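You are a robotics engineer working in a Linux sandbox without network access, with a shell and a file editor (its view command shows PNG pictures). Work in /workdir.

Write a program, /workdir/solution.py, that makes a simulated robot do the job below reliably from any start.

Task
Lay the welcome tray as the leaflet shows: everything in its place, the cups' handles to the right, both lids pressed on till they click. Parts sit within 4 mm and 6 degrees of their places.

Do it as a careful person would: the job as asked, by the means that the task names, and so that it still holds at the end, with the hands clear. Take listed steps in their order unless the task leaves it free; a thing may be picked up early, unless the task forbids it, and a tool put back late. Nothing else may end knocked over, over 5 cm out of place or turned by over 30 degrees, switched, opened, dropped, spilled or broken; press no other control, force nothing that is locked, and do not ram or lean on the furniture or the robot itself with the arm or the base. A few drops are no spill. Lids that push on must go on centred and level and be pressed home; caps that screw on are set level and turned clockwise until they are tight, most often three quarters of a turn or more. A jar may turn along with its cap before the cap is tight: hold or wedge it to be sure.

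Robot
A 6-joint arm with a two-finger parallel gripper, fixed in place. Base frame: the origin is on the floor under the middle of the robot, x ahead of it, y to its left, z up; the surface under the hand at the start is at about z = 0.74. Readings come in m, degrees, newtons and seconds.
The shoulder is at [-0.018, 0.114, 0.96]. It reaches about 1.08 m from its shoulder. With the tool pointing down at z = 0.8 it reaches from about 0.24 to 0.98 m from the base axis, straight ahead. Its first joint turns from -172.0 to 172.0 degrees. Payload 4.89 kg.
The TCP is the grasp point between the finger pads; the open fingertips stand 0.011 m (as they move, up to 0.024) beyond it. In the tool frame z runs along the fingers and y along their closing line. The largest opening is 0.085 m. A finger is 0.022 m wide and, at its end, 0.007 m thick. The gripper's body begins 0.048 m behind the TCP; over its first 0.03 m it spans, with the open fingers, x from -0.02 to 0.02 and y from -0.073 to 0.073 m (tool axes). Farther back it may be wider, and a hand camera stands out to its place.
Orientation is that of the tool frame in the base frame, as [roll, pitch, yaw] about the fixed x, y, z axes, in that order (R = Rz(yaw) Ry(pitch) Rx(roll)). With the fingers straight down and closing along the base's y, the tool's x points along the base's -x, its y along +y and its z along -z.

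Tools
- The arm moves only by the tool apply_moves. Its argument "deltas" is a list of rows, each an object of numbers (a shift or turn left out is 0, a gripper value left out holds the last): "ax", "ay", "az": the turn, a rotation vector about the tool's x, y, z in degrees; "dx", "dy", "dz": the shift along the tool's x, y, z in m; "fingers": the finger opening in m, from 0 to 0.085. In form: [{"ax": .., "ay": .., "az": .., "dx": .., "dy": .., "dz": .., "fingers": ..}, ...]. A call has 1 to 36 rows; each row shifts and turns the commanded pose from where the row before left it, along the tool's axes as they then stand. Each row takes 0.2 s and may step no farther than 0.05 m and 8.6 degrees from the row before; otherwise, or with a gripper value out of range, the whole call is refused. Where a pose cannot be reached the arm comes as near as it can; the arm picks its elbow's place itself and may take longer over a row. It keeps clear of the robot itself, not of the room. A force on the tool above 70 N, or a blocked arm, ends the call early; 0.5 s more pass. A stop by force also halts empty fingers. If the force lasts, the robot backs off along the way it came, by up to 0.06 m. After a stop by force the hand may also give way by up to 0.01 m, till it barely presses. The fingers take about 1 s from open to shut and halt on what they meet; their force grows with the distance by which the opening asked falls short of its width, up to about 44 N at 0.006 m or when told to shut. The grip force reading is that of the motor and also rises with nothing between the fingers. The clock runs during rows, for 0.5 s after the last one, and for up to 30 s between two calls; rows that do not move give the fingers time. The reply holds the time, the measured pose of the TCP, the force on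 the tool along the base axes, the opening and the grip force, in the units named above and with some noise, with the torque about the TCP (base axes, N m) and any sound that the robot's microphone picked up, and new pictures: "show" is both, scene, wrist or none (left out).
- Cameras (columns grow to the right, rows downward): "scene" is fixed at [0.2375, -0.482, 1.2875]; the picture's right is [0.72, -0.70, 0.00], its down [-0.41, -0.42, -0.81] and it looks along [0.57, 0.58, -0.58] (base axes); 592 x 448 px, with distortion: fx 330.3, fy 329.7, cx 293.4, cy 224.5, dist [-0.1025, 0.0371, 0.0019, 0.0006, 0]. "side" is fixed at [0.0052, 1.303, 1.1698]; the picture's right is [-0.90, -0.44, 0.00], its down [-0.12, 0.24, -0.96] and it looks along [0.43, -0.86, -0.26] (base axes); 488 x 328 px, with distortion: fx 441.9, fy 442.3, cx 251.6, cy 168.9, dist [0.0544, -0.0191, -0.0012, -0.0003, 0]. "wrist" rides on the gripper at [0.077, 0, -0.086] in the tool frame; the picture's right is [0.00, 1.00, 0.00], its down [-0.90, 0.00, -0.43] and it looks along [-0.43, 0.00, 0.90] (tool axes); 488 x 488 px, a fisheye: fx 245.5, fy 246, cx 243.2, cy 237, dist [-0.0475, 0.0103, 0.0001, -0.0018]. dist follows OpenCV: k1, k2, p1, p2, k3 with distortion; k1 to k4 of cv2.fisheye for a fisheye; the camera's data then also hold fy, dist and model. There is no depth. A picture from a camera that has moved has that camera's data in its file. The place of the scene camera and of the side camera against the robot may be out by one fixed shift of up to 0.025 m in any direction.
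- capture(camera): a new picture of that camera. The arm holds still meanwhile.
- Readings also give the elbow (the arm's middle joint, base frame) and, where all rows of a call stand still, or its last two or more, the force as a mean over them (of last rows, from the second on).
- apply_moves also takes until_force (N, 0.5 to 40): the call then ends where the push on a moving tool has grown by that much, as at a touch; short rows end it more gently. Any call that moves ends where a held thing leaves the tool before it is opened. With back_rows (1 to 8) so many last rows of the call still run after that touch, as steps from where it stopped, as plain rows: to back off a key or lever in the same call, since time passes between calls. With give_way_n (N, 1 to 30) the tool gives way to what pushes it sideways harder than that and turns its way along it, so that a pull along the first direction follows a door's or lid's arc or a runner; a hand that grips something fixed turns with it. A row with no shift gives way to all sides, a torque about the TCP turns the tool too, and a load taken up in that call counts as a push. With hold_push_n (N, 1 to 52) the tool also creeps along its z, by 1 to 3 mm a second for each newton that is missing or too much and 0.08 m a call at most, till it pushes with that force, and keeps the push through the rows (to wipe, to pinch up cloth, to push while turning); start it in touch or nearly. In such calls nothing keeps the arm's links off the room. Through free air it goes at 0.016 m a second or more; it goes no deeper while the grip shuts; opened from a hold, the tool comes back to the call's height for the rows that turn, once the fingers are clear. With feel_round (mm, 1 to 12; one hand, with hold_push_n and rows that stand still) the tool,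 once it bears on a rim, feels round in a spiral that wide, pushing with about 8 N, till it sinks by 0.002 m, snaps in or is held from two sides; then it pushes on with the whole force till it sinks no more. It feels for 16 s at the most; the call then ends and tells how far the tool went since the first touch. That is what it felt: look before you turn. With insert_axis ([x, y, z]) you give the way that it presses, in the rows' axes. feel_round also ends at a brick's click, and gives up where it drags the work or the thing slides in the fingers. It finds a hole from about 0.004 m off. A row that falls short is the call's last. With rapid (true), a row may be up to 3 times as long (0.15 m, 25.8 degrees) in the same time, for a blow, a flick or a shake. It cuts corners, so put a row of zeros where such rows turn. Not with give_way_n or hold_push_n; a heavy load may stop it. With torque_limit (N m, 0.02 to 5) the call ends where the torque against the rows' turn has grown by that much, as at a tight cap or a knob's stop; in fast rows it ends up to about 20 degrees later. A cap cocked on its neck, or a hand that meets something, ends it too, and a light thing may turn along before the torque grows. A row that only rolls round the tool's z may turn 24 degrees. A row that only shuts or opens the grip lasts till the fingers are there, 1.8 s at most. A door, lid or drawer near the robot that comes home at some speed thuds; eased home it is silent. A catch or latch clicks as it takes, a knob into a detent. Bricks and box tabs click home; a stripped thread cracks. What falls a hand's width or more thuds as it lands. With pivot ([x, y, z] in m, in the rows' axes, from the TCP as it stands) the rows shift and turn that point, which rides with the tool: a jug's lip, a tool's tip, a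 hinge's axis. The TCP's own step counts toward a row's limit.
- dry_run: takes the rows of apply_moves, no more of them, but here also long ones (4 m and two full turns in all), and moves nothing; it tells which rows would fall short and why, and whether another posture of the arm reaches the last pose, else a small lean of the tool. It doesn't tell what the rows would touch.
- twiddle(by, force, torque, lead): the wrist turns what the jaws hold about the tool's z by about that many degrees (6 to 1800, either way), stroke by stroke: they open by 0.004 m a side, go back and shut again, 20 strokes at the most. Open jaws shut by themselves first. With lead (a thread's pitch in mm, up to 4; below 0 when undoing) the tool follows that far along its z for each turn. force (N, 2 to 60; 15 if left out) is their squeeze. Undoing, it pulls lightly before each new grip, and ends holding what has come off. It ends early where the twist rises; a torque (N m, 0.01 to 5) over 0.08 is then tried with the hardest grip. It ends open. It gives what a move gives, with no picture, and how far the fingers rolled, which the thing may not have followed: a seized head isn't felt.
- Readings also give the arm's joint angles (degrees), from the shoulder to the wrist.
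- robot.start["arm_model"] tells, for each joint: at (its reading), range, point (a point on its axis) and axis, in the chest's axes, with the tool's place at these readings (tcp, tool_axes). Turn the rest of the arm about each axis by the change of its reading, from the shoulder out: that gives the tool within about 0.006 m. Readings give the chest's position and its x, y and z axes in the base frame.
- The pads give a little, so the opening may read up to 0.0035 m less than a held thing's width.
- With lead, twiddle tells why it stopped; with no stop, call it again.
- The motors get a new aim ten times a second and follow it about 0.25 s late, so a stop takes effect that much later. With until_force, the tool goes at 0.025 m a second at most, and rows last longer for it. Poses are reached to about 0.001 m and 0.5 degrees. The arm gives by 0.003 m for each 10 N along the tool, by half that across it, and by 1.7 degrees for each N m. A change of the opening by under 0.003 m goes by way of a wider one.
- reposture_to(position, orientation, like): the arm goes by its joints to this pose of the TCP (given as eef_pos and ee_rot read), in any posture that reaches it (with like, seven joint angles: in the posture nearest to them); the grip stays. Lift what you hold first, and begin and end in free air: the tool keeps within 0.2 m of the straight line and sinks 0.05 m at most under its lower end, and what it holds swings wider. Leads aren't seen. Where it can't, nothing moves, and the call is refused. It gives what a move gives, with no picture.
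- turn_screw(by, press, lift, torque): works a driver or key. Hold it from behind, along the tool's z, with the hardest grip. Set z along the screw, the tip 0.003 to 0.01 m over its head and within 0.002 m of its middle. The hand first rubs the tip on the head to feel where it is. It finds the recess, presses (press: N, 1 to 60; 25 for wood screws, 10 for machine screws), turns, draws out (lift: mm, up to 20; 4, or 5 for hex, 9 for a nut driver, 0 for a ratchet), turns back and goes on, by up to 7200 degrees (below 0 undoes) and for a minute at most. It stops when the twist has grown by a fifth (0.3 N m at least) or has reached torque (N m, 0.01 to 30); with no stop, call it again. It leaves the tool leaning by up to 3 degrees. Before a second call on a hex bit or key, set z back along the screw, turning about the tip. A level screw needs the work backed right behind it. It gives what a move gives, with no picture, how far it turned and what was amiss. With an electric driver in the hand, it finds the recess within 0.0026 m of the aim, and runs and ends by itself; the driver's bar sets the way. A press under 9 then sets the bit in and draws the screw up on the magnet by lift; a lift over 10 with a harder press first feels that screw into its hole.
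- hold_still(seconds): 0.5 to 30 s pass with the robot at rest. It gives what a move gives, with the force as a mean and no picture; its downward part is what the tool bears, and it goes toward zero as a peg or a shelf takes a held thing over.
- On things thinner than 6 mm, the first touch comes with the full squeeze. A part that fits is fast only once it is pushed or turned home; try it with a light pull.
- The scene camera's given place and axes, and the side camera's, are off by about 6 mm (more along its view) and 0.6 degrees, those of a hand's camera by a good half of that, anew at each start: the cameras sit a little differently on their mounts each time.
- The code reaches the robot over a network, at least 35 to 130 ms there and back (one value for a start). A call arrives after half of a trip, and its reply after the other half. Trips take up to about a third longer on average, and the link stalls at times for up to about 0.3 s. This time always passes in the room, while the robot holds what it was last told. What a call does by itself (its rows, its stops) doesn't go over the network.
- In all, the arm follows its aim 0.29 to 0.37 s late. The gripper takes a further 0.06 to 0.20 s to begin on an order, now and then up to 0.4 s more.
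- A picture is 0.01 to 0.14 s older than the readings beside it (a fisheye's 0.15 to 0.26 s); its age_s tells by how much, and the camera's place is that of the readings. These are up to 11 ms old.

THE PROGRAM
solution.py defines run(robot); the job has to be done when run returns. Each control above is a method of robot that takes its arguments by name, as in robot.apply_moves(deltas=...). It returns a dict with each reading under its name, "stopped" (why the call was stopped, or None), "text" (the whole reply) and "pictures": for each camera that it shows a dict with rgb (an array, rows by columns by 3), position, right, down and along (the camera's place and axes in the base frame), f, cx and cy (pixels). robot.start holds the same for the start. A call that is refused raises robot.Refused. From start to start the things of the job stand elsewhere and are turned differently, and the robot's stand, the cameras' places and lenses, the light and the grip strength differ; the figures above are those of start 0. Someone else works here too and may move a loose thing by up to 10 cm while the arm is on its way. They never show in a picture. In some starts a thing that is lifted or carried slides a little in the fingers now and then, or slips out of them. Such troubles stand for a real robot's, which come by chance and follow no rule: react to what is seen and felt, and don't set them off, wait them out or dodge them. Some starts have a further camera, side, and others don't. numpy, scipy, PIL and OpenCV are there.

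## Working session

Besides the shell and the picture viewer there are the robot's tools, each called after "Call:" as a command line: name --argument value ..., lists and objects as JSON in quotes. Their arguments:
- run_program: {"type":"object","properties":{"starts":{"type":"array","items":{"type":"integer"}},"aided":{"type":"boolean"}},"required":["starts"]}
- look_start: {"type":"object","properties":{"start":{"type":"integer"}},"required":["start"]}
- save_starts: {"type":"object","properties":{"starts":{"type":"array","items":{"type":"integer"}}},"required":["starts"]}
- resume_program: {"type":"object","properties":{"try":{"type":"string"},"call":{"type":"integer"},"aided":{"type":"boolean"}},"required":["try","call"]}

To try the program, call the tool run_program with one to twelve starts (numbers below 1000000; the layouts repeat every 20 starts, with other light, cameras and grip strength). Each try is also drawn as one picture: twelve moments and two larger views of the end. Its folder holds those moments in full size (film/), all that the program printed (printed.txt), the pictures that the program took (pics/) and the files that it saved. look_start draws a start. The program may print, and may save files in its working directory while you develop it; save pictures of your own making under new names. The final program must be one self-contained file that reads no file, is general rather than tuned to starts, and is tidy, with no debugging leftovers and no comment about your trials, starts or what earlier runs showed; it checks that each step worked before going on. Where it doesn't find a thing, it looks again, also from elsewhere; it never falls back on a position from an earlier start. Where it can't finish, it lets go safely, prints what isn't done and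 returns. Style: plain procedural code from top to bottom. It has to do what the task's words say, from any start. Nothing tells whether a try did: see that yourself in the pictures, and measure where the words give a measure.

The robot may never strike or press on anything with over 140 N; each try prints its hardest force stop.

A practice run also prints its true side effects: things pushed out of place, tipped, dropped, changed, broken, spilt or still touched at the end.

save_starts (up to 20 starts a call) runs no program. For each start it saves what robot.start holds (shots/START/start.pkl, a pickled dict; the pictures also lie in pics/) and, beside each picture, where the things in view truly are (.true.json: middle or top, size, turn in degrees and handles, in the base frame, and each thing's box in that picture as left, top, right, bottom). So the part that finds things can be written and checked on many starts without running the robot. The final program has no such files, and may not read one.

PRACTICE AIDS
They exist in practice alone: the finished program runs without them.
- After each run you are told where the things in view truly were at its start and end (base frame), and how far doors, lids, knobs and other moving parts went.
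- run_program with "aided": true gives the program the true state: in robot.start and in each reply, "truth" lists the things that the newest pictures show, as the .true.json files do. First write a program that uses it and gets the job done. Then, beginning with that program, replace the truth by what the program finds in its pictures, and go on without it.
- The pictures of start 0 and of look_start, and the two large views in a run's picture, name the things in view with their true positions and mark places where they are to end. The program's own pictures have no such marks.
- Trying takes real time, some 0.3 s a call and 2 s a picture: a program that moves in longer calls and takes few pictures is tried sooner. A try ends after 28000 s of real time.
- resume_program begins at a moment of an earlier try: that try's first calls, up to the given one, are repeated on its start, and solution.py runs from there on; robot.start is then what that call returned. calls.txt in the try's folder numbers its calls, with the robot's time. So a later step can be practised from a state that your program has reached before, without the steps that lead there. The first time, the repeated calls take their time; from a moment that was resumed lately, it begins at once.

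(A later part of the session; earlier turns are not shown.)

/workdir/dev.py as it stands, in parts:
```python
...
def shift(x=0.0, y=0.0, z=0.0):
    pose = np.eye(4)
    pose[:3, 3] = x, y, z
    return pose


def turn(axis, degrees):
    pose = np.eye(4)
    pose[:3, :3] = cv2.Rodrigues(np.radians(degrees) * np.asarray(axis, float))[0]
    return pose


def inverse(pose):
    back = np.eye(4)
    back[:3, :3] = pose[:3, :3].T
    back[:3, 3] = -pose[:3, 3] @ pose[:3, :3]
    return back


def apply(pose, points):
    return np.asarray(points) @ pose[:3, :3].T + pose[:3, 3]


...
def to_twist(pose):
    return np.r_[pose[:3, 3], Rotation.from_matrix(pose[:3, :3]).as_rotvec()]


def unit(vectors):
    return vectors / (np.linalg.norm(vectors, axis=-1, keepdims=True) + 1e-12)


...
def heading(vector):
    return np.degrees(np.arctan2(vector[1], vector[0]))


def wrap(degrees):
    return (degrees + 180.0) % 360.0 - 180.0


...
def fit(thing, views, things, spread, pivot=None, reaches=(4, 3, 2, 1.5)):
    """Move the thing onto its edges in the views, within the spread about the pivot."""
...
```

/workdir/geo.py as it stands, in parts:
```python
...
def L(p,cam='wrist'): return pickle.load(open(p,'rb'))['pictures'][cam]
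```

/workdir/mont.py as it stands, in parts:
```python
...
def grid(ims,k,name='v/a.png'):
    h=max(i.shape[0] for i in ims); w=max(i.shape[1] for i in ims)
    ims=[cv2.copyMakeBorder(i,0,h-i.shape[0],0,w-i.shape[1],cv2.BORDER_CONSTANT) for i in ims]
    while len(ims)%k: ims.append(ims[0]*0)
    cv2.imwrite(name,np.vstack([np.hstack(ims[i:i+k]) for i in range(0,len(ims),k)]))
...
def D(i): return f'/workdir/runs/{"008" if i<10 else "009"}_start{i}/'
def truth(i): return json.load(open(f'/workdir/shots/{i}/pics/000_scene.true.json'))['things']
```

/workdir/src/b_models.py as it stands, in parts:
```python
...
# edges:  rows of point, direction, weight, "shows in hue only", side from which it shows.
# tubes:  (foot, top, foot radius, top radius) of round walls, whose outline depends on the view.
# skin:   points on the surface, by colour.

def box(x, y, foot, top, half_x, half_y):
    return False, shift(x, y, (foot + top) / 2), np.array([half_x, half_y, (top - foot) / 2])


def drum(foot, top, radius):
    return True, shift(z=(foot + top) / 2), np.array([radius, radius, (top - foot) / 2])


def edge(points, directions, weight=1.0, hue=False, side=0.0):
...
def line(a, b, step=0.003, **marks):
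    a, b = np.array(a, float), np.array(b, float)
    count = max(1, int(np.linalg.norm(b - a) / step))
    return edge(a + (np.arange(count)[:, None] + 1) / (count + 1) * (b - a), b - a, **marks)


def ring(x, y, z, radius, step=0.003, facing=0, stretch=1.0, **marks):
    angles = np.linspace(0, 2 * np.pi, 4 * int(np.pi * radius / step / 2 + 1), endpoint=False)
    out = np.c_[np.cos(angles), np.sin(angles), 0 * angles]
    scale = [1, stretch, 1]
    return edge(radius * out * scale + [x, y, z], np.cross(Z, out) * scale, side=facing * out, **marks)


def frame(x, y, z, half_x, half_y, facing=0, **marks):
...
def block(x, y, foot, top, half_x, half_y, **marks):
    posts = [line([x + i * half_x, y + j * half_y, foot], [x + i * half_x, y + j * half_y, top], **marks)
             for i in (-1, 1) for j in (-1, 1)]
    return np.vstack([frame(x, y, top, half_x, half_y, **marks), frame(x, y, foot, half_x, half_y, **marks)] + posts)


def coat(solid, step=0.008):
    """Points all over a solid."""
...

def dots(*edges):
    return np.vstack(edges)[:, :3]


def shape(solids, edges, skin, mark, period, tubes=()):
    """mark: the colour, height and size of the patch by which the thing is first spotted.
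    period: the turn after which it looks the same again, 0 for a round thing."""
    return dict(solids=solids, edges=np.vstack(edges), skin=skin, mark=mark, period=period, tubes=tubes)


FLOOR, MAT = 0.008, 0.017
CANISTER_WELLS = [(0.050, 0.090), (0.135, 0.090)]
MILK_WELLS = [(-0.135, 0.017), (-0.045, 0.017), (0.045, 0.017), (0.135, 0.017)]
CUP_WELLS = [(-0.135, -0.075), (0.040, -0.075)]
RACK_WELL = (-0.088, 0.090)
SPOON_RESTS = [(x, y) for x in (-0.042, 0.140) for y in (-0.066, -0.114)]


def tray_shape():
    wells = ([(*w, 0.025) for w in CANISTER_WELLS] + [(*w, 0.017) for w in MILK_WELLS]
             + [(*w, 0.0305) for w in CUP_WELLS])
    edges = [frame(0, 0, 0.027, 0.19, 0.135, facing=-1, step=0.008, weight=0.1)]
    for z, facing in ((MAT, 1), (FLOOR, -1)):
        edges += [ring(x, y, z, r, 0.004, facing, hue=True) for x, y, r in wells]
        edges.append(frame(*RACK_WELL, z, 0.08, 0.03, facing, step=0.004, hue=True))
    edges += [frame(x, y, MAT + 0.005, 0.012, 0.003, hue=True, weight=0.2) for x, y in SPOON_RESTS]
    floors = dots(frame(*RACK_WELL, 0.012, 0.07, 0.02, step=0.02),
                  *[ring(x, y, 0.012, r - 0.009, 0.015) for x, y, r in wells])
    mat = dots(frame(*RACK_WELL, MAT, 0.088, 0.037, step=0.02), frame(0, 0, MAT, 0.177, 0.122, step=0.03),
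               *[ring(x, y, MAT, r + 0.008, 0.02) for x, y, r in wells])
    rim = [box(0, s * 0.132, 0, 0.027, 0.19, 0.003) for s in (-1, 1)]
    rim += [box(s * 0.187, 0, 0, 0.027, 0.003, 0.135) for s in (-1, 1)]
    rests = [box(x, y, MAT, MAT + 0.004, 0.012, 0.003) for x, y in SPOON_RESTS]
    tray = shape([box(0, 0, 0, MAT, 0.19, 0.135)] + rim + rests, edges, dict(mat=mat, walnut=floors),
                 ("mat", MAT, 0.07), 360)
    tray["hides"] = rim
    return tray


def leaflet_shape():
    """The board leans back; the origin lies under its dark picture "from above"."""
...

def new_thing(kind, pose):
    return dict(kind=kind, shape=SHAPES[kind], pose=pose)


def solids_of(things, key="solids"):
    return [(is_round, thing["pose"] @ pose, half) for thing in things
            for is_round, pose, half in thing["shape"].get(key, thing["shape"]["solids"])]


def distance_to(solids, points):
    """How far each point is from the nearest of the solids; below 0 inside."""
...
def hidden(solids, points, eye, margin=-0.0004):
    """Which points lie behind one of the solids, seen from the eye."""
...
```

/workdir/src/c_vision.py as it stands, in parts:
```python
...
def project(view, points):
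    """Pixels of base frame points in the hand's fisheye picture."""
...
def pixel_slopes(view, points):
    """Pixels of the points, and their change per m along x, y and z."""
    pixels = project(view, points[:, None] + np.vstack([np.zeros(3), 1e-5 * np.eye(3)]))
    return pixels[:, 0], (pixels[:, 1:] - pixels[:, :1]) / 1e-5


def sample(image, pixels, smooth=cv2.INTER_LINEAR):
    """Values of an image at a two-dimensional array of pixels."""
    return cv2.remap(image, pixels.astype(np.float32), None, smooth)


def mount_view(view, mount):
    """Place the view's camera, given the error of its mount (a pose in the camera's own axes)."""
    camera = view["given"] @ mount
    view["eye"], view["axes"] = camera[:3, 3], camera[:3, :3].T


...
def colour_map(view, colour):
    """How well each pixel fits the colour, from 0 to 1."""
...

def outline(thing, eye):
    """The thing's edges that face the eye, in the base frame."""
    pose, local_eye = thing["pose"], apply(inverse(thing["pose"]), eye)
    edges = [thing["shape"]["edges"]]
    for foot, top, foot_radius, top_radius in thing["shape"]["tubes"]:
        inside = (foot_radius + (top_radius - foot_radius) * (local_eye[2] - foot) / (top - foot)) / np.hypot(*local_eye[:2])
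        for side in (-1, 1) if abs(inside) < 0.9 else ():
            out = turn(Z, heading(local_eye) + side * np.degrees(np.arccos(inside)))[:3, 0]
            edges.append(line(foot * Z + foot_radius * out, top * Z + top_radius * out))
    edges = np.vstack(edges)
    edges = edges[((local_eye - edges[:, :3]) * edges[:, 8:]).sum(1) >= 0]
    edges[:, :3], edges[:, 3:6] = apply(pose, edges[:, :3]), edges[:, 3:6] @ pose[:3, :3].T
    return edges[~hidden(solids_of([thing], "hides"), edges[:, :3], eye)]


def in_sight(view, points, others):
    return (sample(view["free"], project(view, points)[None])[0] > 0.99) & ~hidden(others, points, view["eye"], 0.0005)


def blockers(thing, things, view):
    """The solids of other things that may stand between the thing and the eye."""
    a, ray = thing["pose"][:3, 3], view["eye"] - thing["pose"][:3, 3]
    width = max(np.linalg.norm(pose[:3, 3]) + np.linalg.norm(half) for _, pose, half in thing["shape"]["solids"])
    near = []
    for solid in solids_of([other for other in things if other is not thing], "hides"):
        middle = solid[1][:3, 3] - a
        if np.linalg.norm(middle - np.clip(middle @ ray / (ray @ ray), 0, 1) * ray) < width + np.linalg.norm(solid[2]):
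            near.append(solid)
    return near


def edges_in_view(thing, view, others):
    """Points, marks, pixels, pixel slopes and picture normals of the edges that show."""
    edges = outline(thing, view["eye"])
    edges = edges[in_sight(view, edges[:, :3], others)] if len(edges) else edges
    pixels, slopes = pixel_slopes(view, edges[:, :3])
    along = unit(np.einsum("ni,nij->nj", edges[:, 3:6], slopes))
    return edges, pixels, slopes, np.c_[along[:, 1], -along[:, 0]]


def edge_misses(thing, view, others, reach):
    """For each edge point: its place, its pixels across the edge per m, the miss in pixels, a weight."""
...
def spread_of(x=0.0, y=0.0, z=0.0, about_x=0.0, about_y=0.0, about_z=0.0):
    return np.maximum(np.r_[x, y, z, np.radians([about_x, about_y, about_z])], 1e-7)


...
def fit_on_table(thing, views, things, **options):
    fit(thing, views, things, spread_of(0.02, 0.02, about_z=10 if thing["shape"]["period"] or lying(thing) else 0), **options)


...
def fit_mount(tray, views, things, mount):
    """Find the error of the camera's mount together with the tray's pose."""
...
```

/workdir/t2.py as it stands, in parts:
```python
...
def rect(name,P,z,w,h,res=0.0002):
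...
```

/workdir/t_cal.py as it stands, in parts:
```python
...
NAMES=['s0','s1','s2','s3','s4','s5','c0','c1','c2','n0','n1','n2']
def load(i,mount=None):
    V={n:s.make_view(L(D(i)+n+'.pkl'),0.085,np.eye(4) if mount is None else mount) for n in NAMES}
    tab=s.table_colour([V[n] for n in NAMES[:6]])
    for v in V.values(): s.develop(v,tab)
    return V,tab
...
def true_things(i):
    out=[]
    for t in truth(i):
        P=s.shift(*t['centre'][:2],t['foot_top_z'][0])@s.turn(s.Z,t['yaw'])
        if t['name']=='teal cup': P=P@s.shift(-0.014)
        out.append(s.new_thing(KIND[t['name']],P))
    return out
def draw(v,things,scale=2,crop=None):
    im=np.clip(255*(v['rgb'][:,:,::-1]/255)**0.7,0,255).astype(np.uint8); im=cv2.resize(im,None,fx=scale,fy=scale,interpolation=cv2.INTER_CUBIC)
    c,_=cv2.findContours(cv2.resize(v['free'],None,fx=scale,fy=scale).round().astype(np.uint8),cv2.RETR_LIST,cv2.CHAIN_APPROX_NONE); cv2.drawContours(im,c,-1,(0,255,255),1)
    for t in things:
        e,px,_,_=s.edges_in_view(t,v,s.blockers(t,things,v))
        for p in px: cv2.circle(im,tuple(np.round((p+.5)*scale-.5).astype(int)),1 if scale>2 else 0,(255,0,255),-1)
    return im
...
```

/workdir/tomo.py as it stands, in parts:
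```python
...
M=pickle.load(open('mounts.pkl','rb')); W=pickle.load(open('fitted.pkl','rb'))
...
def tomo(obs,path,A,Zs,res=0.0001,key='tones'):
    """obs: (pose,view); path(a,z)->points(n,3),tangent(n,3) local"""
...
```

View /workdir/v/a.png

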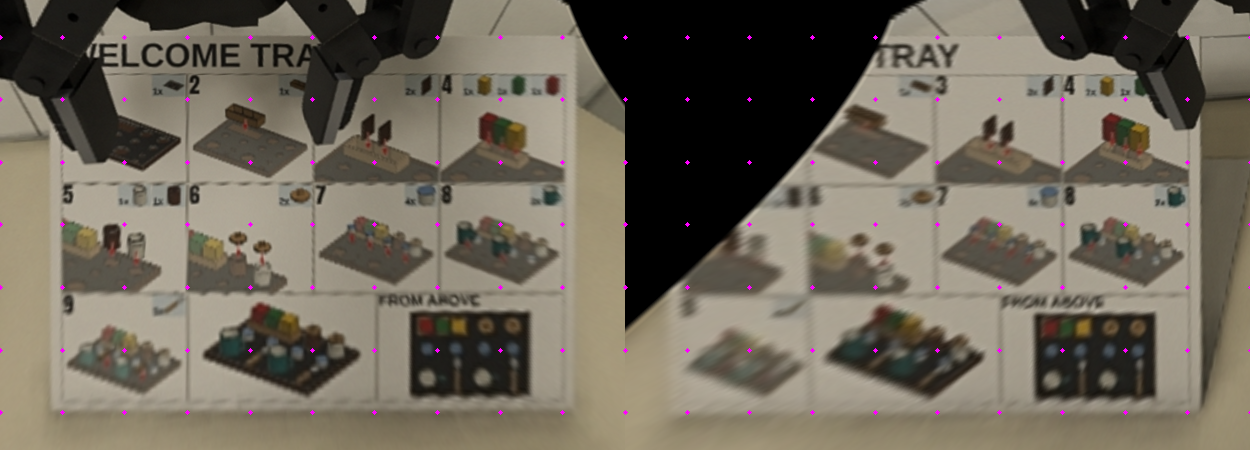

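```bash
cd /workdir
python3 - <<'E'
p='/workdir/src/b_models.py'
t=open(p).read()
a=t.index('def dots(');b=t.index('def new_thing')
new='''def dots(*edges):
    return np.vstack(edges)[:, :3]


def moved_edges(pose, edges):
    return np.c_[apply(pose, edges[:, :3]), edges[:, 3:6] @ pose[:3, :3].T, edges[:, 6:8], edges[:, 8:] @ pose[:3, :3].T]


def shape(solids, edges, skin, mark, period, rods=(), holds=(), hides=None):
    return dict(solids=solids, edges=np.vstack(edges), skin=skin, mark=mark, period=period, rods=rods, holds=holds,
                hides=hides or solids, hull=np.vstack([coat(solid) for solid in solids]))


FLOOR, MAT = 0.008, 0.017
CANISTER_WELLS = [(0.050, 0.090), (0.135, 0.090)]
MILK_WELLS = [(-0.135, 0.017), (-0.045, 0.017), (0.045, 0.017), (0.135, 0.017)]
CUP_WELLS = [(-0.135, -0.075), (0.040, -0.075)]
RACK_WELL = (-0.088, 0.090)
SPOON_RESTS = [(-0.040, -0.068), (0.140, -0.068)]


def tray_shape():
    wells = ([(*w, 0.025) for w in CANISTER_WELLS] + [(*w, 0.017) for w in MILK_WELLS]
             + [(*w, 0.0305) for w in CUP_WELLS])
    edges = [frame(0, 0, 0.027, 0.19, 0.135, facing=-1, step=0.008, weight=0.1)]
    for z, facing in ((MAT, 1), (FLOOR, -1)):
        edges += [ring(x, y, z, r, 0.004, facing, hue=True) for x, y, r in wells]
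        edges.append(frame(*RACK_WELL, z, 0.08, 0.03, facing, step=0.004, hue=True))
    floors = dots(frame(*RACK_WELL, 0.012, 0.07, 0.02, step=0.02),
                  *[ring(x, y, 0.012, r - 0.009, 0.015) for x, y, r in wells])
    mat = dots(frame(*RACK_WELL, MAT, 0.088, 0.037, step=0.02), frame(0, 0, MAT, 0.177, 0.122, step=0.03),
               *[ring(x, y, MAT, r + 0.008, 0.02) for x, y, r in wells])
    rim = [box(0, s * 0.132, 0, 0.027, 0.19, 0.003) for s in (-1, 1)]
    rim += [box(s * 0.187, 0, 0, 0.027, 0.003, 0.135) for s in (-1, 1)]
    cradles = [box(x, y + dy, MAT, 0.026, 0.011, 0.003) for x, y in SPOON_RESTS for dy in (0.0033, -0.0443)]
    return shape([box(0, 0, 0, MAT, 0.19, 0.135)] + rim + cradles, edges, dict(mat=mat, walnut=floors),
                 ("mat", MAT * Z, 0.07), 360, hides=rim)


def leaflet_shape():
    board = shift(z=0.134) @ turn(X, 60)
    edges = [frame(0, 0, 0, 0.21, 0.1485, step=0.012), frame(0.125, -0.104, 0, 0.048, 0.035, step=0.005)]
    dark = dots(frame(0.125, -0.104, 0, 0.044, 0.031, step=0.01), frame(-0.025, -0.1, 0, 0.04, 0.01, step=0.01))
    paper = dots(frame(0, 0, 0, 0.205, 0.143, step=0.03), frame(0.125, -0.1, 0, 0.06, 0.043, step=0.02))
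    tent = False, board @ shift(z=-0.06), np.array([0.21, 0.1485, 0.06])
    return shape([tent], [moved_edges(board, np.vstack(edges))], dict(mat=apply(board, dark), white=apply(board, paper)),
                 ("mat", apply(board, [0.125, -0.104, 0]), 0.02), 360)


def rack_shape():
    walls = [box(0, s * 0.026, 0, 0.036, 0.079, 0.003) for s in (-1, 1)]
    walls += [box(s * 0.076, 0, 0, 0.036, 0.003, 0.029) for s in (-1, 1)]
    edges = [block(0, 0, 0, 0.036, 0.079, 0.029), frame(0, 0, 0.036, 0.073, 0.023)]
    holds = [((x, 0, 0.03), 0.008, 0.058, (0, 180)) for x in (0, -0.015, 0.015, -0.03, 0.03)]
    holds += [((0, y, 0.027), 0.01, 0.006, (0, 180)) for y in (-0.026, 0.026)]
    return shape(walls + [box(0, 0, 0, 0.004, 0.079, 0.029)], edges, dict(wood=coat(box(0, 0, 0, 0.036, 0.079, 0.029), 0.014)),
                 ("wood", 0.025 * Z, 0.025), 180, holds=holds)


def divider_shape():
    body = box(0, 0, 0, 0.054, 0.002, 0.025)
    edges = [line([x, -0.021, z], [x, 0.021, z]) for x in (-0.002, 0.002) for z in (0, 0.054)]
    edges += [line([x, y, 0.004], [x, y, 0.05]) for x in (-0.002, 0.002) for y in (-0.025, 0.025)]
    return shape([body], edges, dict(brown=coat(body)), ("brown", 0.035 * Z, 0.008), 180,
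                 holds=[((0, 0, 0.046), 0.008, 0.004, (90, 270))])


def pack_shape(colour):
    body = box(0, 0, 0, 0.072, 0.021, 0.021)
    return shape([body], [block(0, 0, 0, 0.072, 0.021, 0.021)], {colour: coat(body, 0.012)}, (colour, 0.05 * Z, 0.012), 90,
                 holds=[((0, 0, 0.056), 0.014, 0.042, range(0, 360, 90))])


def canister_shape(colour):
    body = drum(0, 0.06, 0.024)
    edges = [ring(0, 0, 0.06, 0.0238), ring(0, 0, 0.06, 0.0206), ring(0, 0, 0, 0.0235, weight=0.3)]
    return shape([body], edges, {colour: coat(body, 0.01)}, (colour, 0.045 * Z, 0.012), 0,
                 [(0.003 * Z, 0.058 * Z, 0.024)], [((0, 0, 0.042), 0.014, 0.048, ALL_ROUND)])


def lid_shape():
    solids = [drum(0, 0.008, 0.0205), drum(0.008, 0.0135, 0.0245), drum(0.0135, 0.026, 0.0075)]
    edges = [ring(0, 0, 0.0135, 0.0245, facing=-1), ring(0, 0, 0.008, 0.0245, facing=1), ring(0, 0, 0.026, 0.0075, 0.002)]
    return shape(solids, edges, dict(wood=coat(solids[1])), ("wood", 0.014 * Z, 0.012), 0,
                 [(0.015 * Z, 0.025 * Z, 0.0078)], [((0, 0, 0.022), 0.006, 0.016, ALL_ROUND)])


def milk_shape():
    solids = [drum(0, 0.027, 0.016), drum(0.027, 0.028, 0.0184)]
    edges = [ring(0, 0, 0.028, 0.0184, 0.002), ring(0, 0, 0.028, 0.0142, 0.002), ring(0, 0, 0, 0.0155, weight=0.2)]
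    skin = dict(blue=dots(ring(0, 0, 0.028, 0.0163)), white=coat(solids[0]))
    return shape(solids, edges, skin, ("blue", 0.028 * Z, 0.014), 0,
                 [(0.002 * Z, 0.025 * Z, 0.016)], [((0, 0, 0.021), 0.008, 0.037, ALL_ROUND)])


def cup_shape():
    body, handle = drum(0, 0.072, 0.0297), box(0.0425, 0, 0.02, 0.063, 0.014, 0.004)
    bow = np.array([(31, 0, 59.5), (43, 0, 59.3), (49.5, 0, 55), (52, 0, 48), (52, 0, 35), (47.5, 0, 27), (31, 0, 23.5)]) / 1000
    edges = [ring(0, 0, 0.072, 0.0297), ring(0, 0, 0.072, 0.027), ring(0, 0, 0.002, 0.028, weight=0.2)]
    wall = dots(*[ring(0, 0, z, 0.0297, 0.012) for z in (0.012, 0.036, 0.06)], ring(0, 0, 0.072, 0.0283, 0.012),
                *[line(a, b, 0.002) for a, b in zip(bow, bow[1:])])
    rods = [(0.008 * Z, 0.07 * Z, 0.0297)] + [(a, b, 0.0037) for a, b in zip(bow, bow[1:])]
    return shape([body, handle], edges, dict(teal=wall, glaze=dots(ring(0, 0, 0.072, 0.018, 0.01))),
                 ("teal", 0.04 * Z, 0.018), 360, rods, [((0, 0, 0.054), 0.014, 0.059, ALL_ROUND)], [body])


def spoon_shape():
    handle, bowl = box(0, -0.0225, 0, 0.009, 0.006, 0.0345), box(0, 0.04, 0.001, 0.007, 0.011, 0.017)
    edges = [frame(0, -0.0225, 0.0085, 0.0057, 0.0342, facing=-1), frame(0, -0.0225, 0.0005, 0.0057, 0.0342, facing=1),
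             ring(0, 0.0398, 0.007, 0.0117, stretch=1.4, weight=0.5)]
    skin = dict(wood=dots(frame(0, -0.0225, 0.009, 0.003, 0.031, step=0.006)),
                steel=dots(ring(0, 0.04, 0.007, 0.007, stretch=1.4)))
    holds = [((0, y, 0.005), bite, 0.012, (90, 270)) for bite in (0.005, 0.003) for y in (-0.021, -0.026, -0.016)]
    return shape([handle, bowl], edges, skin, ("wood", np.array([0, -0.0225, 0.009]), 0.008), 360, holds=holds, hides=[handle])


def stand_shape(solids, part, slots, period):
    """A stand is found together with the two parts in its slots."""
    _, pose, half = solids[0]
    edges = [block(0, 0, 0, 2 * half[2], half[0], half[1])] + [moved_edges(slot, part["edges"]) for slot in slots]
    skin = {colour: np.vstack([apply(slot, points) for slot in slots]) for colour, points in part["skin"].items()}
    skin["wood"] = np.vstack([coat(solids[0], 0.012), skin.get("wood", np.zeros((0, 3)))])
    hides = [(False, slot @ pose, half) for slot in slots for _, pose, half in part["hides"]]
    full = shape(solids, edges, skin, ("wood", 2 * half[2] * Z, 0.02), period, hides=solids[:1] + hides)
    return dict(full, slots=slots, emptied=dict(full, hides=solids[:1]))


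SHAPES = {"tray": tray_shape(), "leaflet": leaflet_shape(), "rack": rack_shape(), "divider": divider_shape(),
          "red pack": pack_shape("red"), "green pack": pack_shape("green"), "yellow pack": pack_shape("yellow"),
          "coffee canister": canister_shape("coffee"), "sugar canister": canister_shape("white"),
          "lid": lid_shape(), "milk": milk_shape(), "cup": cup_shape(), "spoon": spoon_shape()}
SHAPES["divider stand"] = stand_shape([box(0, 0, 0, 0.016, 0.045, 0.032)], SHAPES["divider"],
                                      [shift(x, 0, 0.004) for x in (-0.024, 0.024)], 180)
SHAPES["spoon stand"] = stand_shape([box(0, 0, 0, 0.004, 0.0355, 0.0335)] + [box(0, y, 0, 0.015, 0.033, 0.003) for y in (-0.024, 0.024)],
                                    SHAPES["spoon"], [shift(x, 0.021, 0.01) for x in (-0.022, 0.022)], 360)


'''
t=t[:a]+new+t[b:]
t=t.replace('''# tubes:  (foot, top, foot radius, top radius) of round walls, whose outline depends on the view.
# skin:   points on the surface, by colour.
''','''# skin:   points on the surface, by colour.
# mark:   colour, middle and size of the patch by which the thing is first spotted.
# period: the turn after which it looks the same again, 0 for a round thing.
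# rods:   both ends and the radius of round pieces, whose outline depends on the view.
# holds:  point between the pads, reach of the fingertips past it, width there, turns of the hand.
# hides:  the solids that block the view.

ALL_ROUND = range(0, 360, 15)

''')
t=t.replace('''for is_round, pose, half in thing["shape"].get(key, thing["shape"]["solids"])]''','''for is_round, pose, half in thing["shape"][key]]''')
open(p,'w').write(t)

p='/workdir/src/c_vision.py'
t=open(p).read()
a=t.index('def outline(');b=t.index('def in_sight')
t=t[:a]+'''def outline(thing, eye):
    """The thing's edges that face the eye, in the base frame."""
    local_eye = apply(inverse(thing["pose"]), eye)
    edges = [thing["shape"]["edges"]]
    for a, b, radius in thing["shape"]["rods"]:
        axis = unit(b - a)
        towards = local_eye - a - (local_eye - a) @ axis * axis
        inside = radius / np.linalg.norm(towards)
        for side in (-1, 1) if inside < 0.9 else ():
            out = radius * (inside * unit(towards) + side * np.sqrt(1 - inside ** 2) * np.cross(axis, unit(towards)))
            edges.append(line(a + out, b + out))
    edges = np.vstack(edges)
    edges = moved_edges(thing["pose"], edges[((local_eye - edges[:, :3]) * edges[:, 8:]).sum(1) >= 0])
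    return edges[~hidden(solids_of([thing], "hides"), edges[:, :3], eye)]


'''+t[b:]
t=t.replace('''width = max(np.linalg.norm(pose[:3, 3]) + np.linalg.norm(half) for _, pose, half in thing["shape"]["solids"])''','''width = np.linalg.norm(thing["shape"]["hull"], axis=1).max()''')
t=t.replace('''def in_sight(view, points, others):
    return (''','''def in_sight(view, points, others):
    if not len(points):
        return np.zeros(0, bool)
    return (''').replace('''edges = edges[in_sight(view, edges[:, :3], others)] if len(edges) else edges''','''edges = edges[in_sight(view, edges[:, :3], others)]''')
open(p,'w').write(t)
E
cat > src/d_find.py <<'E'
# ---------------------------------------------------------------- finding things

CERTAIN, LIKELY = 0.66, 0.53


def middle_of(thing):
    return apply(thing["pose"], thing["shape"]["mark"][1])


def best_views(views, point, count):
    """The views that show the point largest."""
    shown = [view for view in views if in_sight(view, point[None], [])[0]]
    return sorted(shown, key=lambda view: np.linalg.norm(view["eye"] - point))[:count]


def likeness(thing, views, things, shifts=np.zeros((1, 3)), most=500):
    """How well the views show the thing's edges and colours, from 0 to 1, for each shift of it."""
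    edge_sum, edge_count, skin_sum, skin_count = 0.0, 3.0, {}, {}
    for view in views:
        others = blockers(thing, things, view)
        edges, pixels, slopes, normals = edges_in_view(thing, view, others, most)
        if len(edges):
            grain = sample(view["grain"], pixels + np.tensordot(shifts, slopes, (1, 1))).reshape(len(shifts), -1)
            doubled = np.c_[normals[:, 0] ** 2 - normals[:, 1] ** 2, 2 * normals[:, 0] * normals[:, 1]]
            edge_sum, edge_count = edge_sum + grain @ (doubled * edges[:, 6:7]).ravel(), edge_count + edges[:, 6].sum()
        for colour, points in thing["shape"]["skin"].items():
            points = apply(thing["pose"], points)
            points = points[in_sight(view, points, others) & ~hidden(solids_of([thing], "hides"), points, view["eye"])]
            if len(points):
                pixels, slopes = pixel_slopes(view, points[::2 * len(points) // most + 1])
                fits = sample(colour_map(view, colour), pixels + np.tensordot(shifts, slopes, (1, 1)))
                skin_sum[colour] = skin_sum.get(colour, 0) + fits.sum(1)
                skin_count[colour] = skin_count.get(colour, 0.5) + len(pixels)
    skins = [skin_sum[colour] / skin_count[colour] for colour in skin_sum] or [np.zeros(len(shifts))]
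    return np.sqrt(np.maximum(edge_sum / edge_count + 0.05, 0) / 1.05 * np.prod(skins, axis=0) ** (1 / len(skins)))


def likely_spots(colour, height, size, views, things, middle, span):
    """Where, at that height, the colour and edges come together and no other thing is known; the best first."""
    steps = np.arange(-span, span, 0.004)
    spots = np.stack(np.meshgrid(middle[0] + steps, middle[1] + steps, [height]), -1)[:, :, 0]
    total, weight = 0.0, 0.5
    for view in views:
        pixels = project(view, spots)
        seen = sample(view["free"], pixels) * (0.4 / np.linalg.norm(spots - view["eye"], axis=2)) ** 4
        total, weight = total + seen * sample(colour_map(view, colour) * view["busy"], pixels), weight + seen
    likely = cv2.GaussianBlur(total / weight, (0, 0), size / 0.004)
    peaks = (likely == cv2.dilate(likely, np.ones((5, 5)))) & (likely > 0.04)
    spots = spots[peaks][np.argsort(-likely[peaks])]
    return spots[distance_to(solids_of(things), spots) > 0.002]


def sweep(kind, rest, spot, views, things):
    """The thing, resting in that way, turned and shifted to where it best explains the views round the spot."""
    shape = SHAPES[kind]
    mark = apply(rest, shape["mark"][1]) * [1, 1, 0]
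    size = np.linalg.norm((apply(rest, shape["hull"]) - mark)[:, :2], axis=1).max()
    step, span = np.clip(size / 30, 0.002, 0.005), np.clip(2 * shape["mark"][2], 0.02, 0.07)
    shifts = np.stack(np.meshgrid(*[np.arange(-span, span + step / 2, step)] * 2, [0]), -1).reshape(-1, 3)
    period = shape["period"] if rest[2, 2] > 0.8 else 360
    best = -1, None
    for yaw in np.arange(0, max(period, 1), np.clip(np.degrees(0.006 / size), 4, 12)):
        thing = new_thing(kind, shift(*spot[:2]) @ turn(Z, yaw) @ shift(*-mark) @ rest)
        scores = likeness(thing, views, things, shifts, most=70)
        if scores.max() > best[0]:
            best = scores.max(), shift(*shifts[scores.argmax()]) @ thing["pose"]
    return new_thing(kind, best[1])


def overlaps(thing, things):
    """Whether the thing takes up room that another one has."""
    return np.mean(distance_to(solids_of(things), apply(thing["pose"], thing["shape"]["hull"])) < -0.002) > 0.04


def search(kind, rests, views, things, middle, span, tries=8):
    """The thing of that kind that the views show best within the span round the middle, besides the known things."""
    colour, mark, size = SHAPES[kind]["mark"]
    best = dict(likeness=0.0)
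    for rest in rests:
        for spot in likely_spots(colour, apply(rest, mark)[2], size, views, things, middle, span)[:tries]:
            near = best_views(views, spot, 3)
            if not near:
                continue
            thing = sweep(kind, rest, spot, near, things)
            fit_on_table(thing, near, things)
            thing["likeness"] = likeness(thing, near, things)[0]
            if thing["likeness"] > best["likeness"] and not overlaps(thing, things):
                best = thing
            if best["likeness"] > CERTAIN:
                return best
    return best


E
python3 - <<'E'
p='/workdir/src/c_vision.py'
t=open(p).read()
t=t.replace('def edges_in_view(thing, view, others):','def edges_in_view(thing, view, others, most=1000):').replace('''others)]
    pixels, slopes''','''others)]
    edges = edges[::len(edges) // most + 1]
    pixels, slopes''')
open(p,'w').write(t)
E
./build.sh dev.py && cat > t_det.py <<'E'
from t_cal import *
import sys
W=pickle.load(open('fitted.pkl','rb')); M=pickle.load(open('mounts.pkl','rb'))
for i in eval(sys.argv[1]):
    V,tab=load(i); vs=[V[n] for n in NAMES[:6]]; t0=time.time(); R=[s.shift(z=s.TABLE)]
    tray=s.search('tray',R,[V[n] for n in ('s0','s5','s4')],[],(0.6,0),0.7,3)
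    m=s.fit_mount(tray,[V[n] for n in ('s5','c0','c1','c2')],[],np.eye(4))
    for v in V.values(): s.mount_view(v,m)
    T=[tray]; out=['%.2f'%tray['likeness'],str((s.to_twist(s.inverse(M[i])@m)[:3]*1000).round(1))]
    for k in ['leaflet','red pack','green pack','yellow pack','cup','cup','coffee canister','sugar canister']+['milk']*4+['rack','lid','lid','divider stand','spoon stand']:
        t=s.search(k,R,vs,T,*((tray['pose'][:3,3]+[.33,0,0],.25) if k=='leaflet' else (tray['pose'][:3,3],.65)))
        tag=''
        if 'pose' in t:
            T.append(t)
            if 'slots' in t['shape']: k=k.split()[0]; P0=t['pose']@t['shape']['slots'][0]
            else: P0=t['pose']
            d=[(np.linalg.norm((P-P0)[:2,3]),P) for kk,P in W[i] if kk==k]
            if d:
                d,P=min(d,key=lambda a:a[0]); per=t['shape']['period']; a=s.heading(P0[:,0])-s.heading(P[:,0])
                tag='' if d<0.003 and (not per or abs((a+per/2)%per-per/2)<4) else '!%.0f/%.0f'%(d*1000,s.wrap(a))
        out.append('%s%.2f%s'%(k[:2],t['likeness'],tag))
    print(i,' '.join(out),'%.0fs'%(time.time()-t0),flush=True)
    pickle.dump([(t['kind'],t['pose']) for t in T],open(f'v/det{i}.pkl','wb'))
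E
export OMP_NUM_THREADS=1 OPENBLAS_NUM_THREADS=1; (python3 t_det.py "range(0,10)" > v/o1.txt 2>&1 & python3 t_det.py "range(10,20)" > v/o2.txt 2>&1; wait); cat v/o1.txt v/o2.txt
```

```text
0 0.82 [-0.1 -0.1  0.1] le0.67 re0.82 gr0.86 ye0.71 cu0.72 cu0.80 co0.82 su0.82 mi0.74!283/-52 mi0.73 mi0.76 mi0.77 ra0.74 li0.79 li0.77 di0.69 sp0.73 32s
1 0.62 [-0.1 -0.1  0.1] le0.66 re0.82 gr0.83 ye0.83 cu0.75 cu0.74 co0.78 su0.79 mi0.76!240/150 mi0.78 mi0.77 mi0.76 ra0.71 li0.76 li0.78 di0.69 sp0.76 34s
2 0.79 [-0.1 -0.1  0.1] le0.69 re0.85 gr0.85 ye0.80 cu0.78 cu0.72 co0.79 su0.83 mi0.77 mi0.78 mi0.80!194/7 mi0.65 ra0.77 li0.79 li0.79 di0.73 sp0.74 32s
3 0.82 [-0.1 -0.1  0.1] le0.71 re0.84 gr0.80 ye0.82 cu0.80 cu0.77 co0.80 su0.75 mi0.79 mi0.74 mi0.73 mi0.53!117/-114 ra0.72 li0.78 li0.79 di0.74 sp0.78 30s
4 0.80 [-0.1 -0.1  0.1] le0.73 re0.77 gr0.76 ye0.82 cu0.78 cu0.77 co0.79 su0.80 mi0.79 mi0.79 mi0.71!299/-40 mi0.74 ra0.70 li0.77 li0.73 di0.74 sp0.76 28s
5 0.82 [-0.  -0.   0.1] le0.72 re0.86 gr0.82 ye0.82 cu0.81 cu0.79 co0.78 su0.84 mi0.75!118/-83 mi0.79 mi0.75 mi0.76 ra0.75 li0.75 li0.76 di0.69 sp0.79 17s
6 0.63 [-0.  -0.1  0.1] le0.67 re0.82 gr0.77 ye0.79 cu0.75 cu0.76 co0.76 su0.87 mi0.73 mi0.71 mi0.76 mi0.96!174/-129 ra0.75 li0.72 li0.76 di0.67 sp0.74 21s
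7 0.77 [-0.  -0.1  0.1] le0.66 re0.78 gr0.79 ye0.85 cu0.75 cu0.76 co0.80 su0.52!399/-74 mi0.78 mi0.78 mi0.67!118/168 mi0.37!404/-61 ra0.74 li0.77 li0.78 di0.71 sp0.76 25s
8 0.81 [-0.1 -0.1  0.1] le0.64 re0.75 gr0.73 ye0.79 cu0.70!1/-5 cu0.72 co0.77 su0.79 mi0.67!4/13 mi0.78!239/13 mi0.69!4/129 mi0.61!4/-54 ra0.72 li0.72 li0.74 di0.61 sp0.58!15/3 30s
9 0.76 [ 0.  -0.   0.1] le0.70 re0.86 gr0.81 ye0.84 cu0.78 cu0.81 co0.77 su0.81 mi0.81!135/9 mi0.72 mi0.77 mi0.72 ra0.77 li0.77 li0.74 di0.75 sp0.78 29s
10 0.78 [-0.  -0.   0.1] le0.70 re0.87 gr0.79 ye0.84 cu0.78 cu0.77 co0.51!740/174 su0.87 mi0.81 mi0.76 mi0.73 mi0.71!203/91 ra0.72 li0.78 li0.78 di0.41!766/180 sp0.21!159/114 36s
11 0.68 [-0.1 -0.   0.1] le0.68 re0.86 gr0.81 ye0.81 cu0.72 cu0.77 co0.77 su0.79 mi0.78 mi0.80!178/-64 mi0.76 mi0.31!380/-25 ra0.72 li0.78 li0.76 di0.66 sp0.74 30s
12 0.80 [-0.  -0.1  0.1] le0.66 re0.80 gr0.85 ye0.84 cu0.73 cu0.73 co0.77 su0.87 mi0.77 mi0.81 mi0.78 mi0.50!212/-164 ra0.77 li0.79 li0.75 di0.68 sp0.75 39s
13 0.80 [-0.1 -0.1  0.1] le0.66 re0.83 gr0.85 ye0.88 cu0.79 cu0.72 co0.75 su0.82 mi0.76 mi0.74!113/-153 mi0.77 mi0.39 ra0.72 li0.76 li0.71 di0.64 sp0.73 32s
14 0.77 [-0.1 -0.1  0.1] le0.71 re0.81 gr0.79 ye0.75 cu0.74 cu0.72 co0.78 su0.80 mi0.79!110/-34 mi0.96 mi0.75 mi0.88 ra0.77 li0.76 li0.74 di0.70 sp0.73 25s
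15 0.73 [-0.   0.1  0. ] le0.68 re0.81 gr0.82 ye0.86 cu0.75 cu0.77 co0.79 su0.79 mi0.75 mi0.75 mi0.72 mi0.25!73/-10 ra0.77 li0.77 li0.76 di0.66 sp0.76 19s
16 0.79 [-0.1 -0.1  0.1] le0.71 re0.83 gr0.85 ye0.82 cu0.72 cu0.75 co0.75 su0.87 mi0.75 mi0.78!72/29 mi0.79 mi0.73 ra0.76 li0.75 li0.74 di0.71 sp0.74 21s
17 0.81 [-0.1 -0.1  0.1] le0.67 re0.83 gr0.79 ye0.81 cu0.75 cu0.74 co0.76 su0.81 mi0.76 mi0.79 mi0.77 mi0.75!98/-41 ra0.72 li0.75 li0.75 di0.70 sp0.76 24s
18 0.74 [-0.   0.   0.1] le0.69 re0.69 gr0.84 ye0.86 cu0.78 cu0.79 co0.83 su0.83 mi0.78 mi0.74 mi0.76 mi0.80!151/-126 ra0.71 li0.77 li0.74 di0.74 sp0.78 27s
19 0.80 [-0.  -0.1  0.1] le0.62 re0.76 gr0.81 ye0.81 cu0.73 cu0.77 co0.77 su0.80 mi0.79 mi0.80 mi0.80!73/169 mi0.79 ra0.70 li0.79 li0.77 di0.68 sp0.74 33s
```

```bash
cd /workdir && cat > t6.py <<'E'
from t_cal import *
import sys
M=pickle.load(open('mounts.pkl','rb'))
ims=[]
for i,n in eval(sys.argv[1]):
    V,tab=load(i,M[i]); T=[s.new_thing(k,P) for k,P in pickle.load(open(f'v/det{i}.pkl','rb'))]
    ims.append(draw(V[n],T,1)[:400])
grid(ims,3)
E
python3 t6.py "[(7,'s4'),(7,'s0'),(7,'s1'),(10,'s4'),(10,'s0'),(8,'n0'),(8,'n2'),(11,'s0'),(15,'s1')]"
```

```text
(no output)
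```

View /workdir/v/a.png

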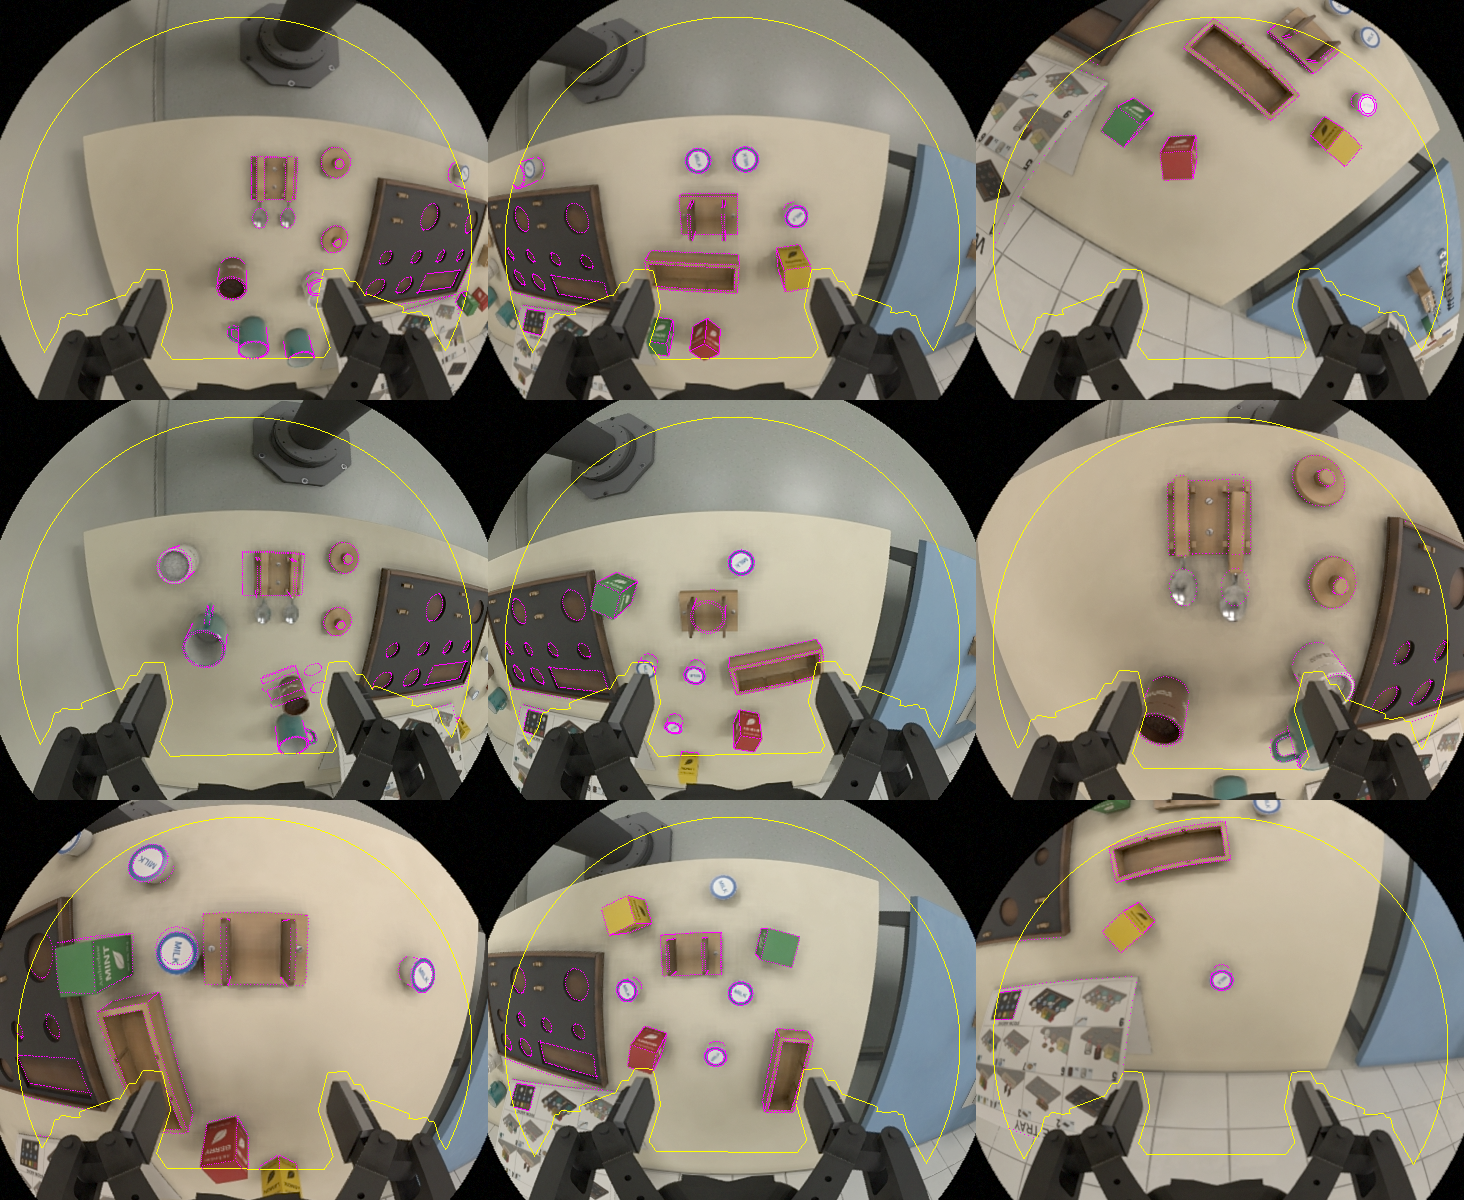

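```bash
cd /workdir && cat > t7.py <<'E'
from t_cal import *
M=pickle.load(open('mounts.pkl','rb'))
for i in (8,2,0,18):
    V,tab=load(i,M[i]); T=true_things(i); print('start',i, {k:L(D(i)+'s0.pkl')[k] for k in ('f','fy','cx','cy','dist','age_s')})
    for t in T[:1]+T[1::2]:
        p=t['pose'].copy(); vs=s.best_views(V.values(),p[:3,3],8)
        s.fit(t,vs,T,s.spread_of(.02,.02,.02,*([3,3,3] if t['kind']=='tray' else [0,0,5])),reaches=(6,4,3,2,2))
        r=np.concatenate([np.abs(x[2][x[3]>.3]) for x in [s.edge_misses(t,v,s.blockers(t,T,v),2) for v in vs]])
        print('  ',t['kind'],p[:2,3].round(2),((t['pose']-p)[:3,3]*1000).round(1),t['pose'][:2,2].round(4) if t['kind']=='tray' else '',np.median(r).round(2))
E
python3 t7.py; python3 -c "
from mont import *
for t in truth(8): print(t['name'],t['centre'],t['yaw'],t['tilt'],t['foot_top_z'])
import pickle
print(pickle.load(open(D(8)+'st.pkl','rb'))['text'][:900])"
```

```text
start 8 {'f': 245.5, 'fy': 246.0, 'cx': 243.2, 'cy': 237.0, 'dist': array([-0.0475,  0.0103,  0.0001, -0.0018]), 'age_s': 0.178}
   tray [0.52 0.1 ] [ 0.8 -1.6 -0.2] [-0.0039 -0.0003] 0.34
   rack [0.59 0.37] [ 2.4 -0.4  0.1]  0.17
   divider [0.47 0.46] [-3.3 -1.6  1.3]  0.45
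   green pack [0.47 0.34] [ 1.4 -2.  -0.1]  0.85
   coffee canister [ 0.6  -0.32] [ 1.6 -2.   1.1]  0.56
   cup [ 0.63 -0.15] [ 1.  -1.   1.5]  0.66
   cup [ 0.8  -0.25] [ 0.9 -0.8  0.9]  0.65
   milk [0.47 0.42] [ 1.9 -2.1 -1.4]  0.25
   milk [0.38 0.39] [ 1.6 -2.6 -0.2]  0.27
start 2 {'f': 245.5, 'fy': 246.0, 'cx': 243.2, 'cy': 237.0, 'dist': array([-0.0475,  0.0103,  0.0001, -0.0018]), 'age_s': 0.17}
   tray [0.65 0.16] [ 0.  -1.1 -0.1] [-0.0027 -0.0024] 0.32
   rack [0.66 0.48] [ 0.2 -0.7  0. ]  0.21
   divider [0.57 0.51] [ 0.  -0.8  2.4]  0.4
   green pack [0.75 0.42] [ 0.2 -0.4  0.3]  0.3
   coffee canister [ 0.45 -0.01] [-0.2 -1.   0.2]  0.49
   cup [ 0.67 -0.15] [-0.4 -1.9  0.6]  0.39
   cup [ 0.86 -0.14] [-0.  -1.6  0.5]  0.42
   milk [0.75 0.53] [ 0.3 -0.7  0.7]  0.22
   milk [0.47 0.2 ] [-0.6 -1.2 -0.1]  0.18
start 0 {'f': 245.5, 'fy': 246.0, 'cx': 243.2, 'cy': 237.0, 'dist': array([-0.0475,  0.0103,  0.0001, -0.0018]), 'age_s': 0.179}
   tray [0.59 0.1 ] [-0.1  0.6 -0.3] [-0.0017 -0.0021] 0.28
   rack [0.87 0.45] [-0.9  0.4  0.2]  0.21
   divider [0.52 0.46] [-0.8  0.6  0.4]  0.4
   green pack [0.63 0.4 ] [-0.7  0.7 -0.1]  0.3
   coffee canister [ 0.69 -0.4 ] [-0.1  0.9 -0.6]  0.52
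   cup [ 0.63 -0.2 ] [-0.6  0.9  0.4]  0.36
   cup [ 0.72 -0.28] [-0.4  0.1  0.6]  0.37
   milk [0.41 0.43] [-0.5  1.   0.1]  0.23
   milk [0.39 0.6 ] [-0.5  0.8 -0.9]  0.09
start 18 {'f': 245.5, 'fy': 246.0, 'cx': 243.2, 'cy': 237.0, 'dist': array([-0.0475,  0.0103,  0.0001, -0.0018]), 'age_s': 0.231}
   tray [0.63 0.11] [-0.3 -2.5  0. ] [-0.0016 -0.0004] 0.26
   rack [0.72 0.43] [-0.1 -1.8  0.5]  0.3
   divider [0.62 0.46] [-0.8 -1.6  2.2]  0.39
   green pack [0.86 0.28] [-0.3 -1.9  0.5]  0.31
   coffee canister [ 0.65 -0.41] [ 0.9 -2.5 -0.5]  0.61
   cup [ 0.82 -0.16] [-0.1 -2.4  1.2]  0.46
   cup [ 0.81 -0.31] [-0.4 -1.2  1.1]  0.35
   milk [0.68 0.64] [-0.1 -2.2  0.7]  0.27
   milk [0.82 0.47] [-0.8 -1.8  1.2]  0.3
walnut tray [0.524, 0.1, 0.753] -90.0 0 [0.74, 0.767]
tea rack [0.591, 0.37, 0.758] -174.0 0 [0.74, 0.776]
divider [0.469, 0.509, 0.771] -90.0 0 [0.744, 0.798]
divider [0.469, 0.461, 0.771] -90.0 0 [0.744, 0.798]
red tea pack [0.697, 0.45, 0.776] 112.0 0 [0.74, 0.812]
green tea pack [0.468, 0.343, 0.776] -2.0 0 [0.74, 0.812]
yellow tea pack [0.788, 0.528, 0.776] 141.0 0 [0.74, 0.812]
brown coffee canister [0.595, -0.321, 0.77] 47.0 0 [0.74, 0.8]
white sugar canister [0.555, -0.162, 0.77] -90.0 0 [0.74, 0.8]
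teal cup [0.638, -0.163, 0.776] -69.0 0 [0.74, 0.812]
wood-handled spoon [0.447, -0.248, 0.754] -93.0 0 [0.75, 0.759]
teal cup [0.808, -0.256, 0.776] -39.0 0 [0.74, 0.812]
wood-handled spoon [0.432, -0.292, 0.754] -90.0 0 [0.75, 0.759]
milk portion [0.47, 0.419, 0.754] -13.0 0 [0.74, 0.768]
milk portion [0.322, 0.297, 0.754] 54.0 0 [0.74, 0.768]
milk portion [0.384, 0.394, 0.754] -129.0 0 [0.74, 0.768]
clock: 0.0
eef_pos: [0.4081, -0.2256, 1.0053]
ee_rot: [-180.0, 0.0, -180.0]
wrist_force: [0.2, 0.2, 0.4]
wrist_torque: [0.02, -0.01, -0.05]
opening: 0.0854
grasp_force: 0.0
joint angles: [-51.8, -10.4, 0.0, 119.9, 109.5, 90.0, -51.8]
elbow: [0.0167, 0.0637, 1.3765]
chest position: [-0.0001, 0.0001, 0.9602]
chest axes: [[1.0, 0.0, 0.0], [0.0, 1.0, 0.0], [0.0, 0.0, 1.0]]
```

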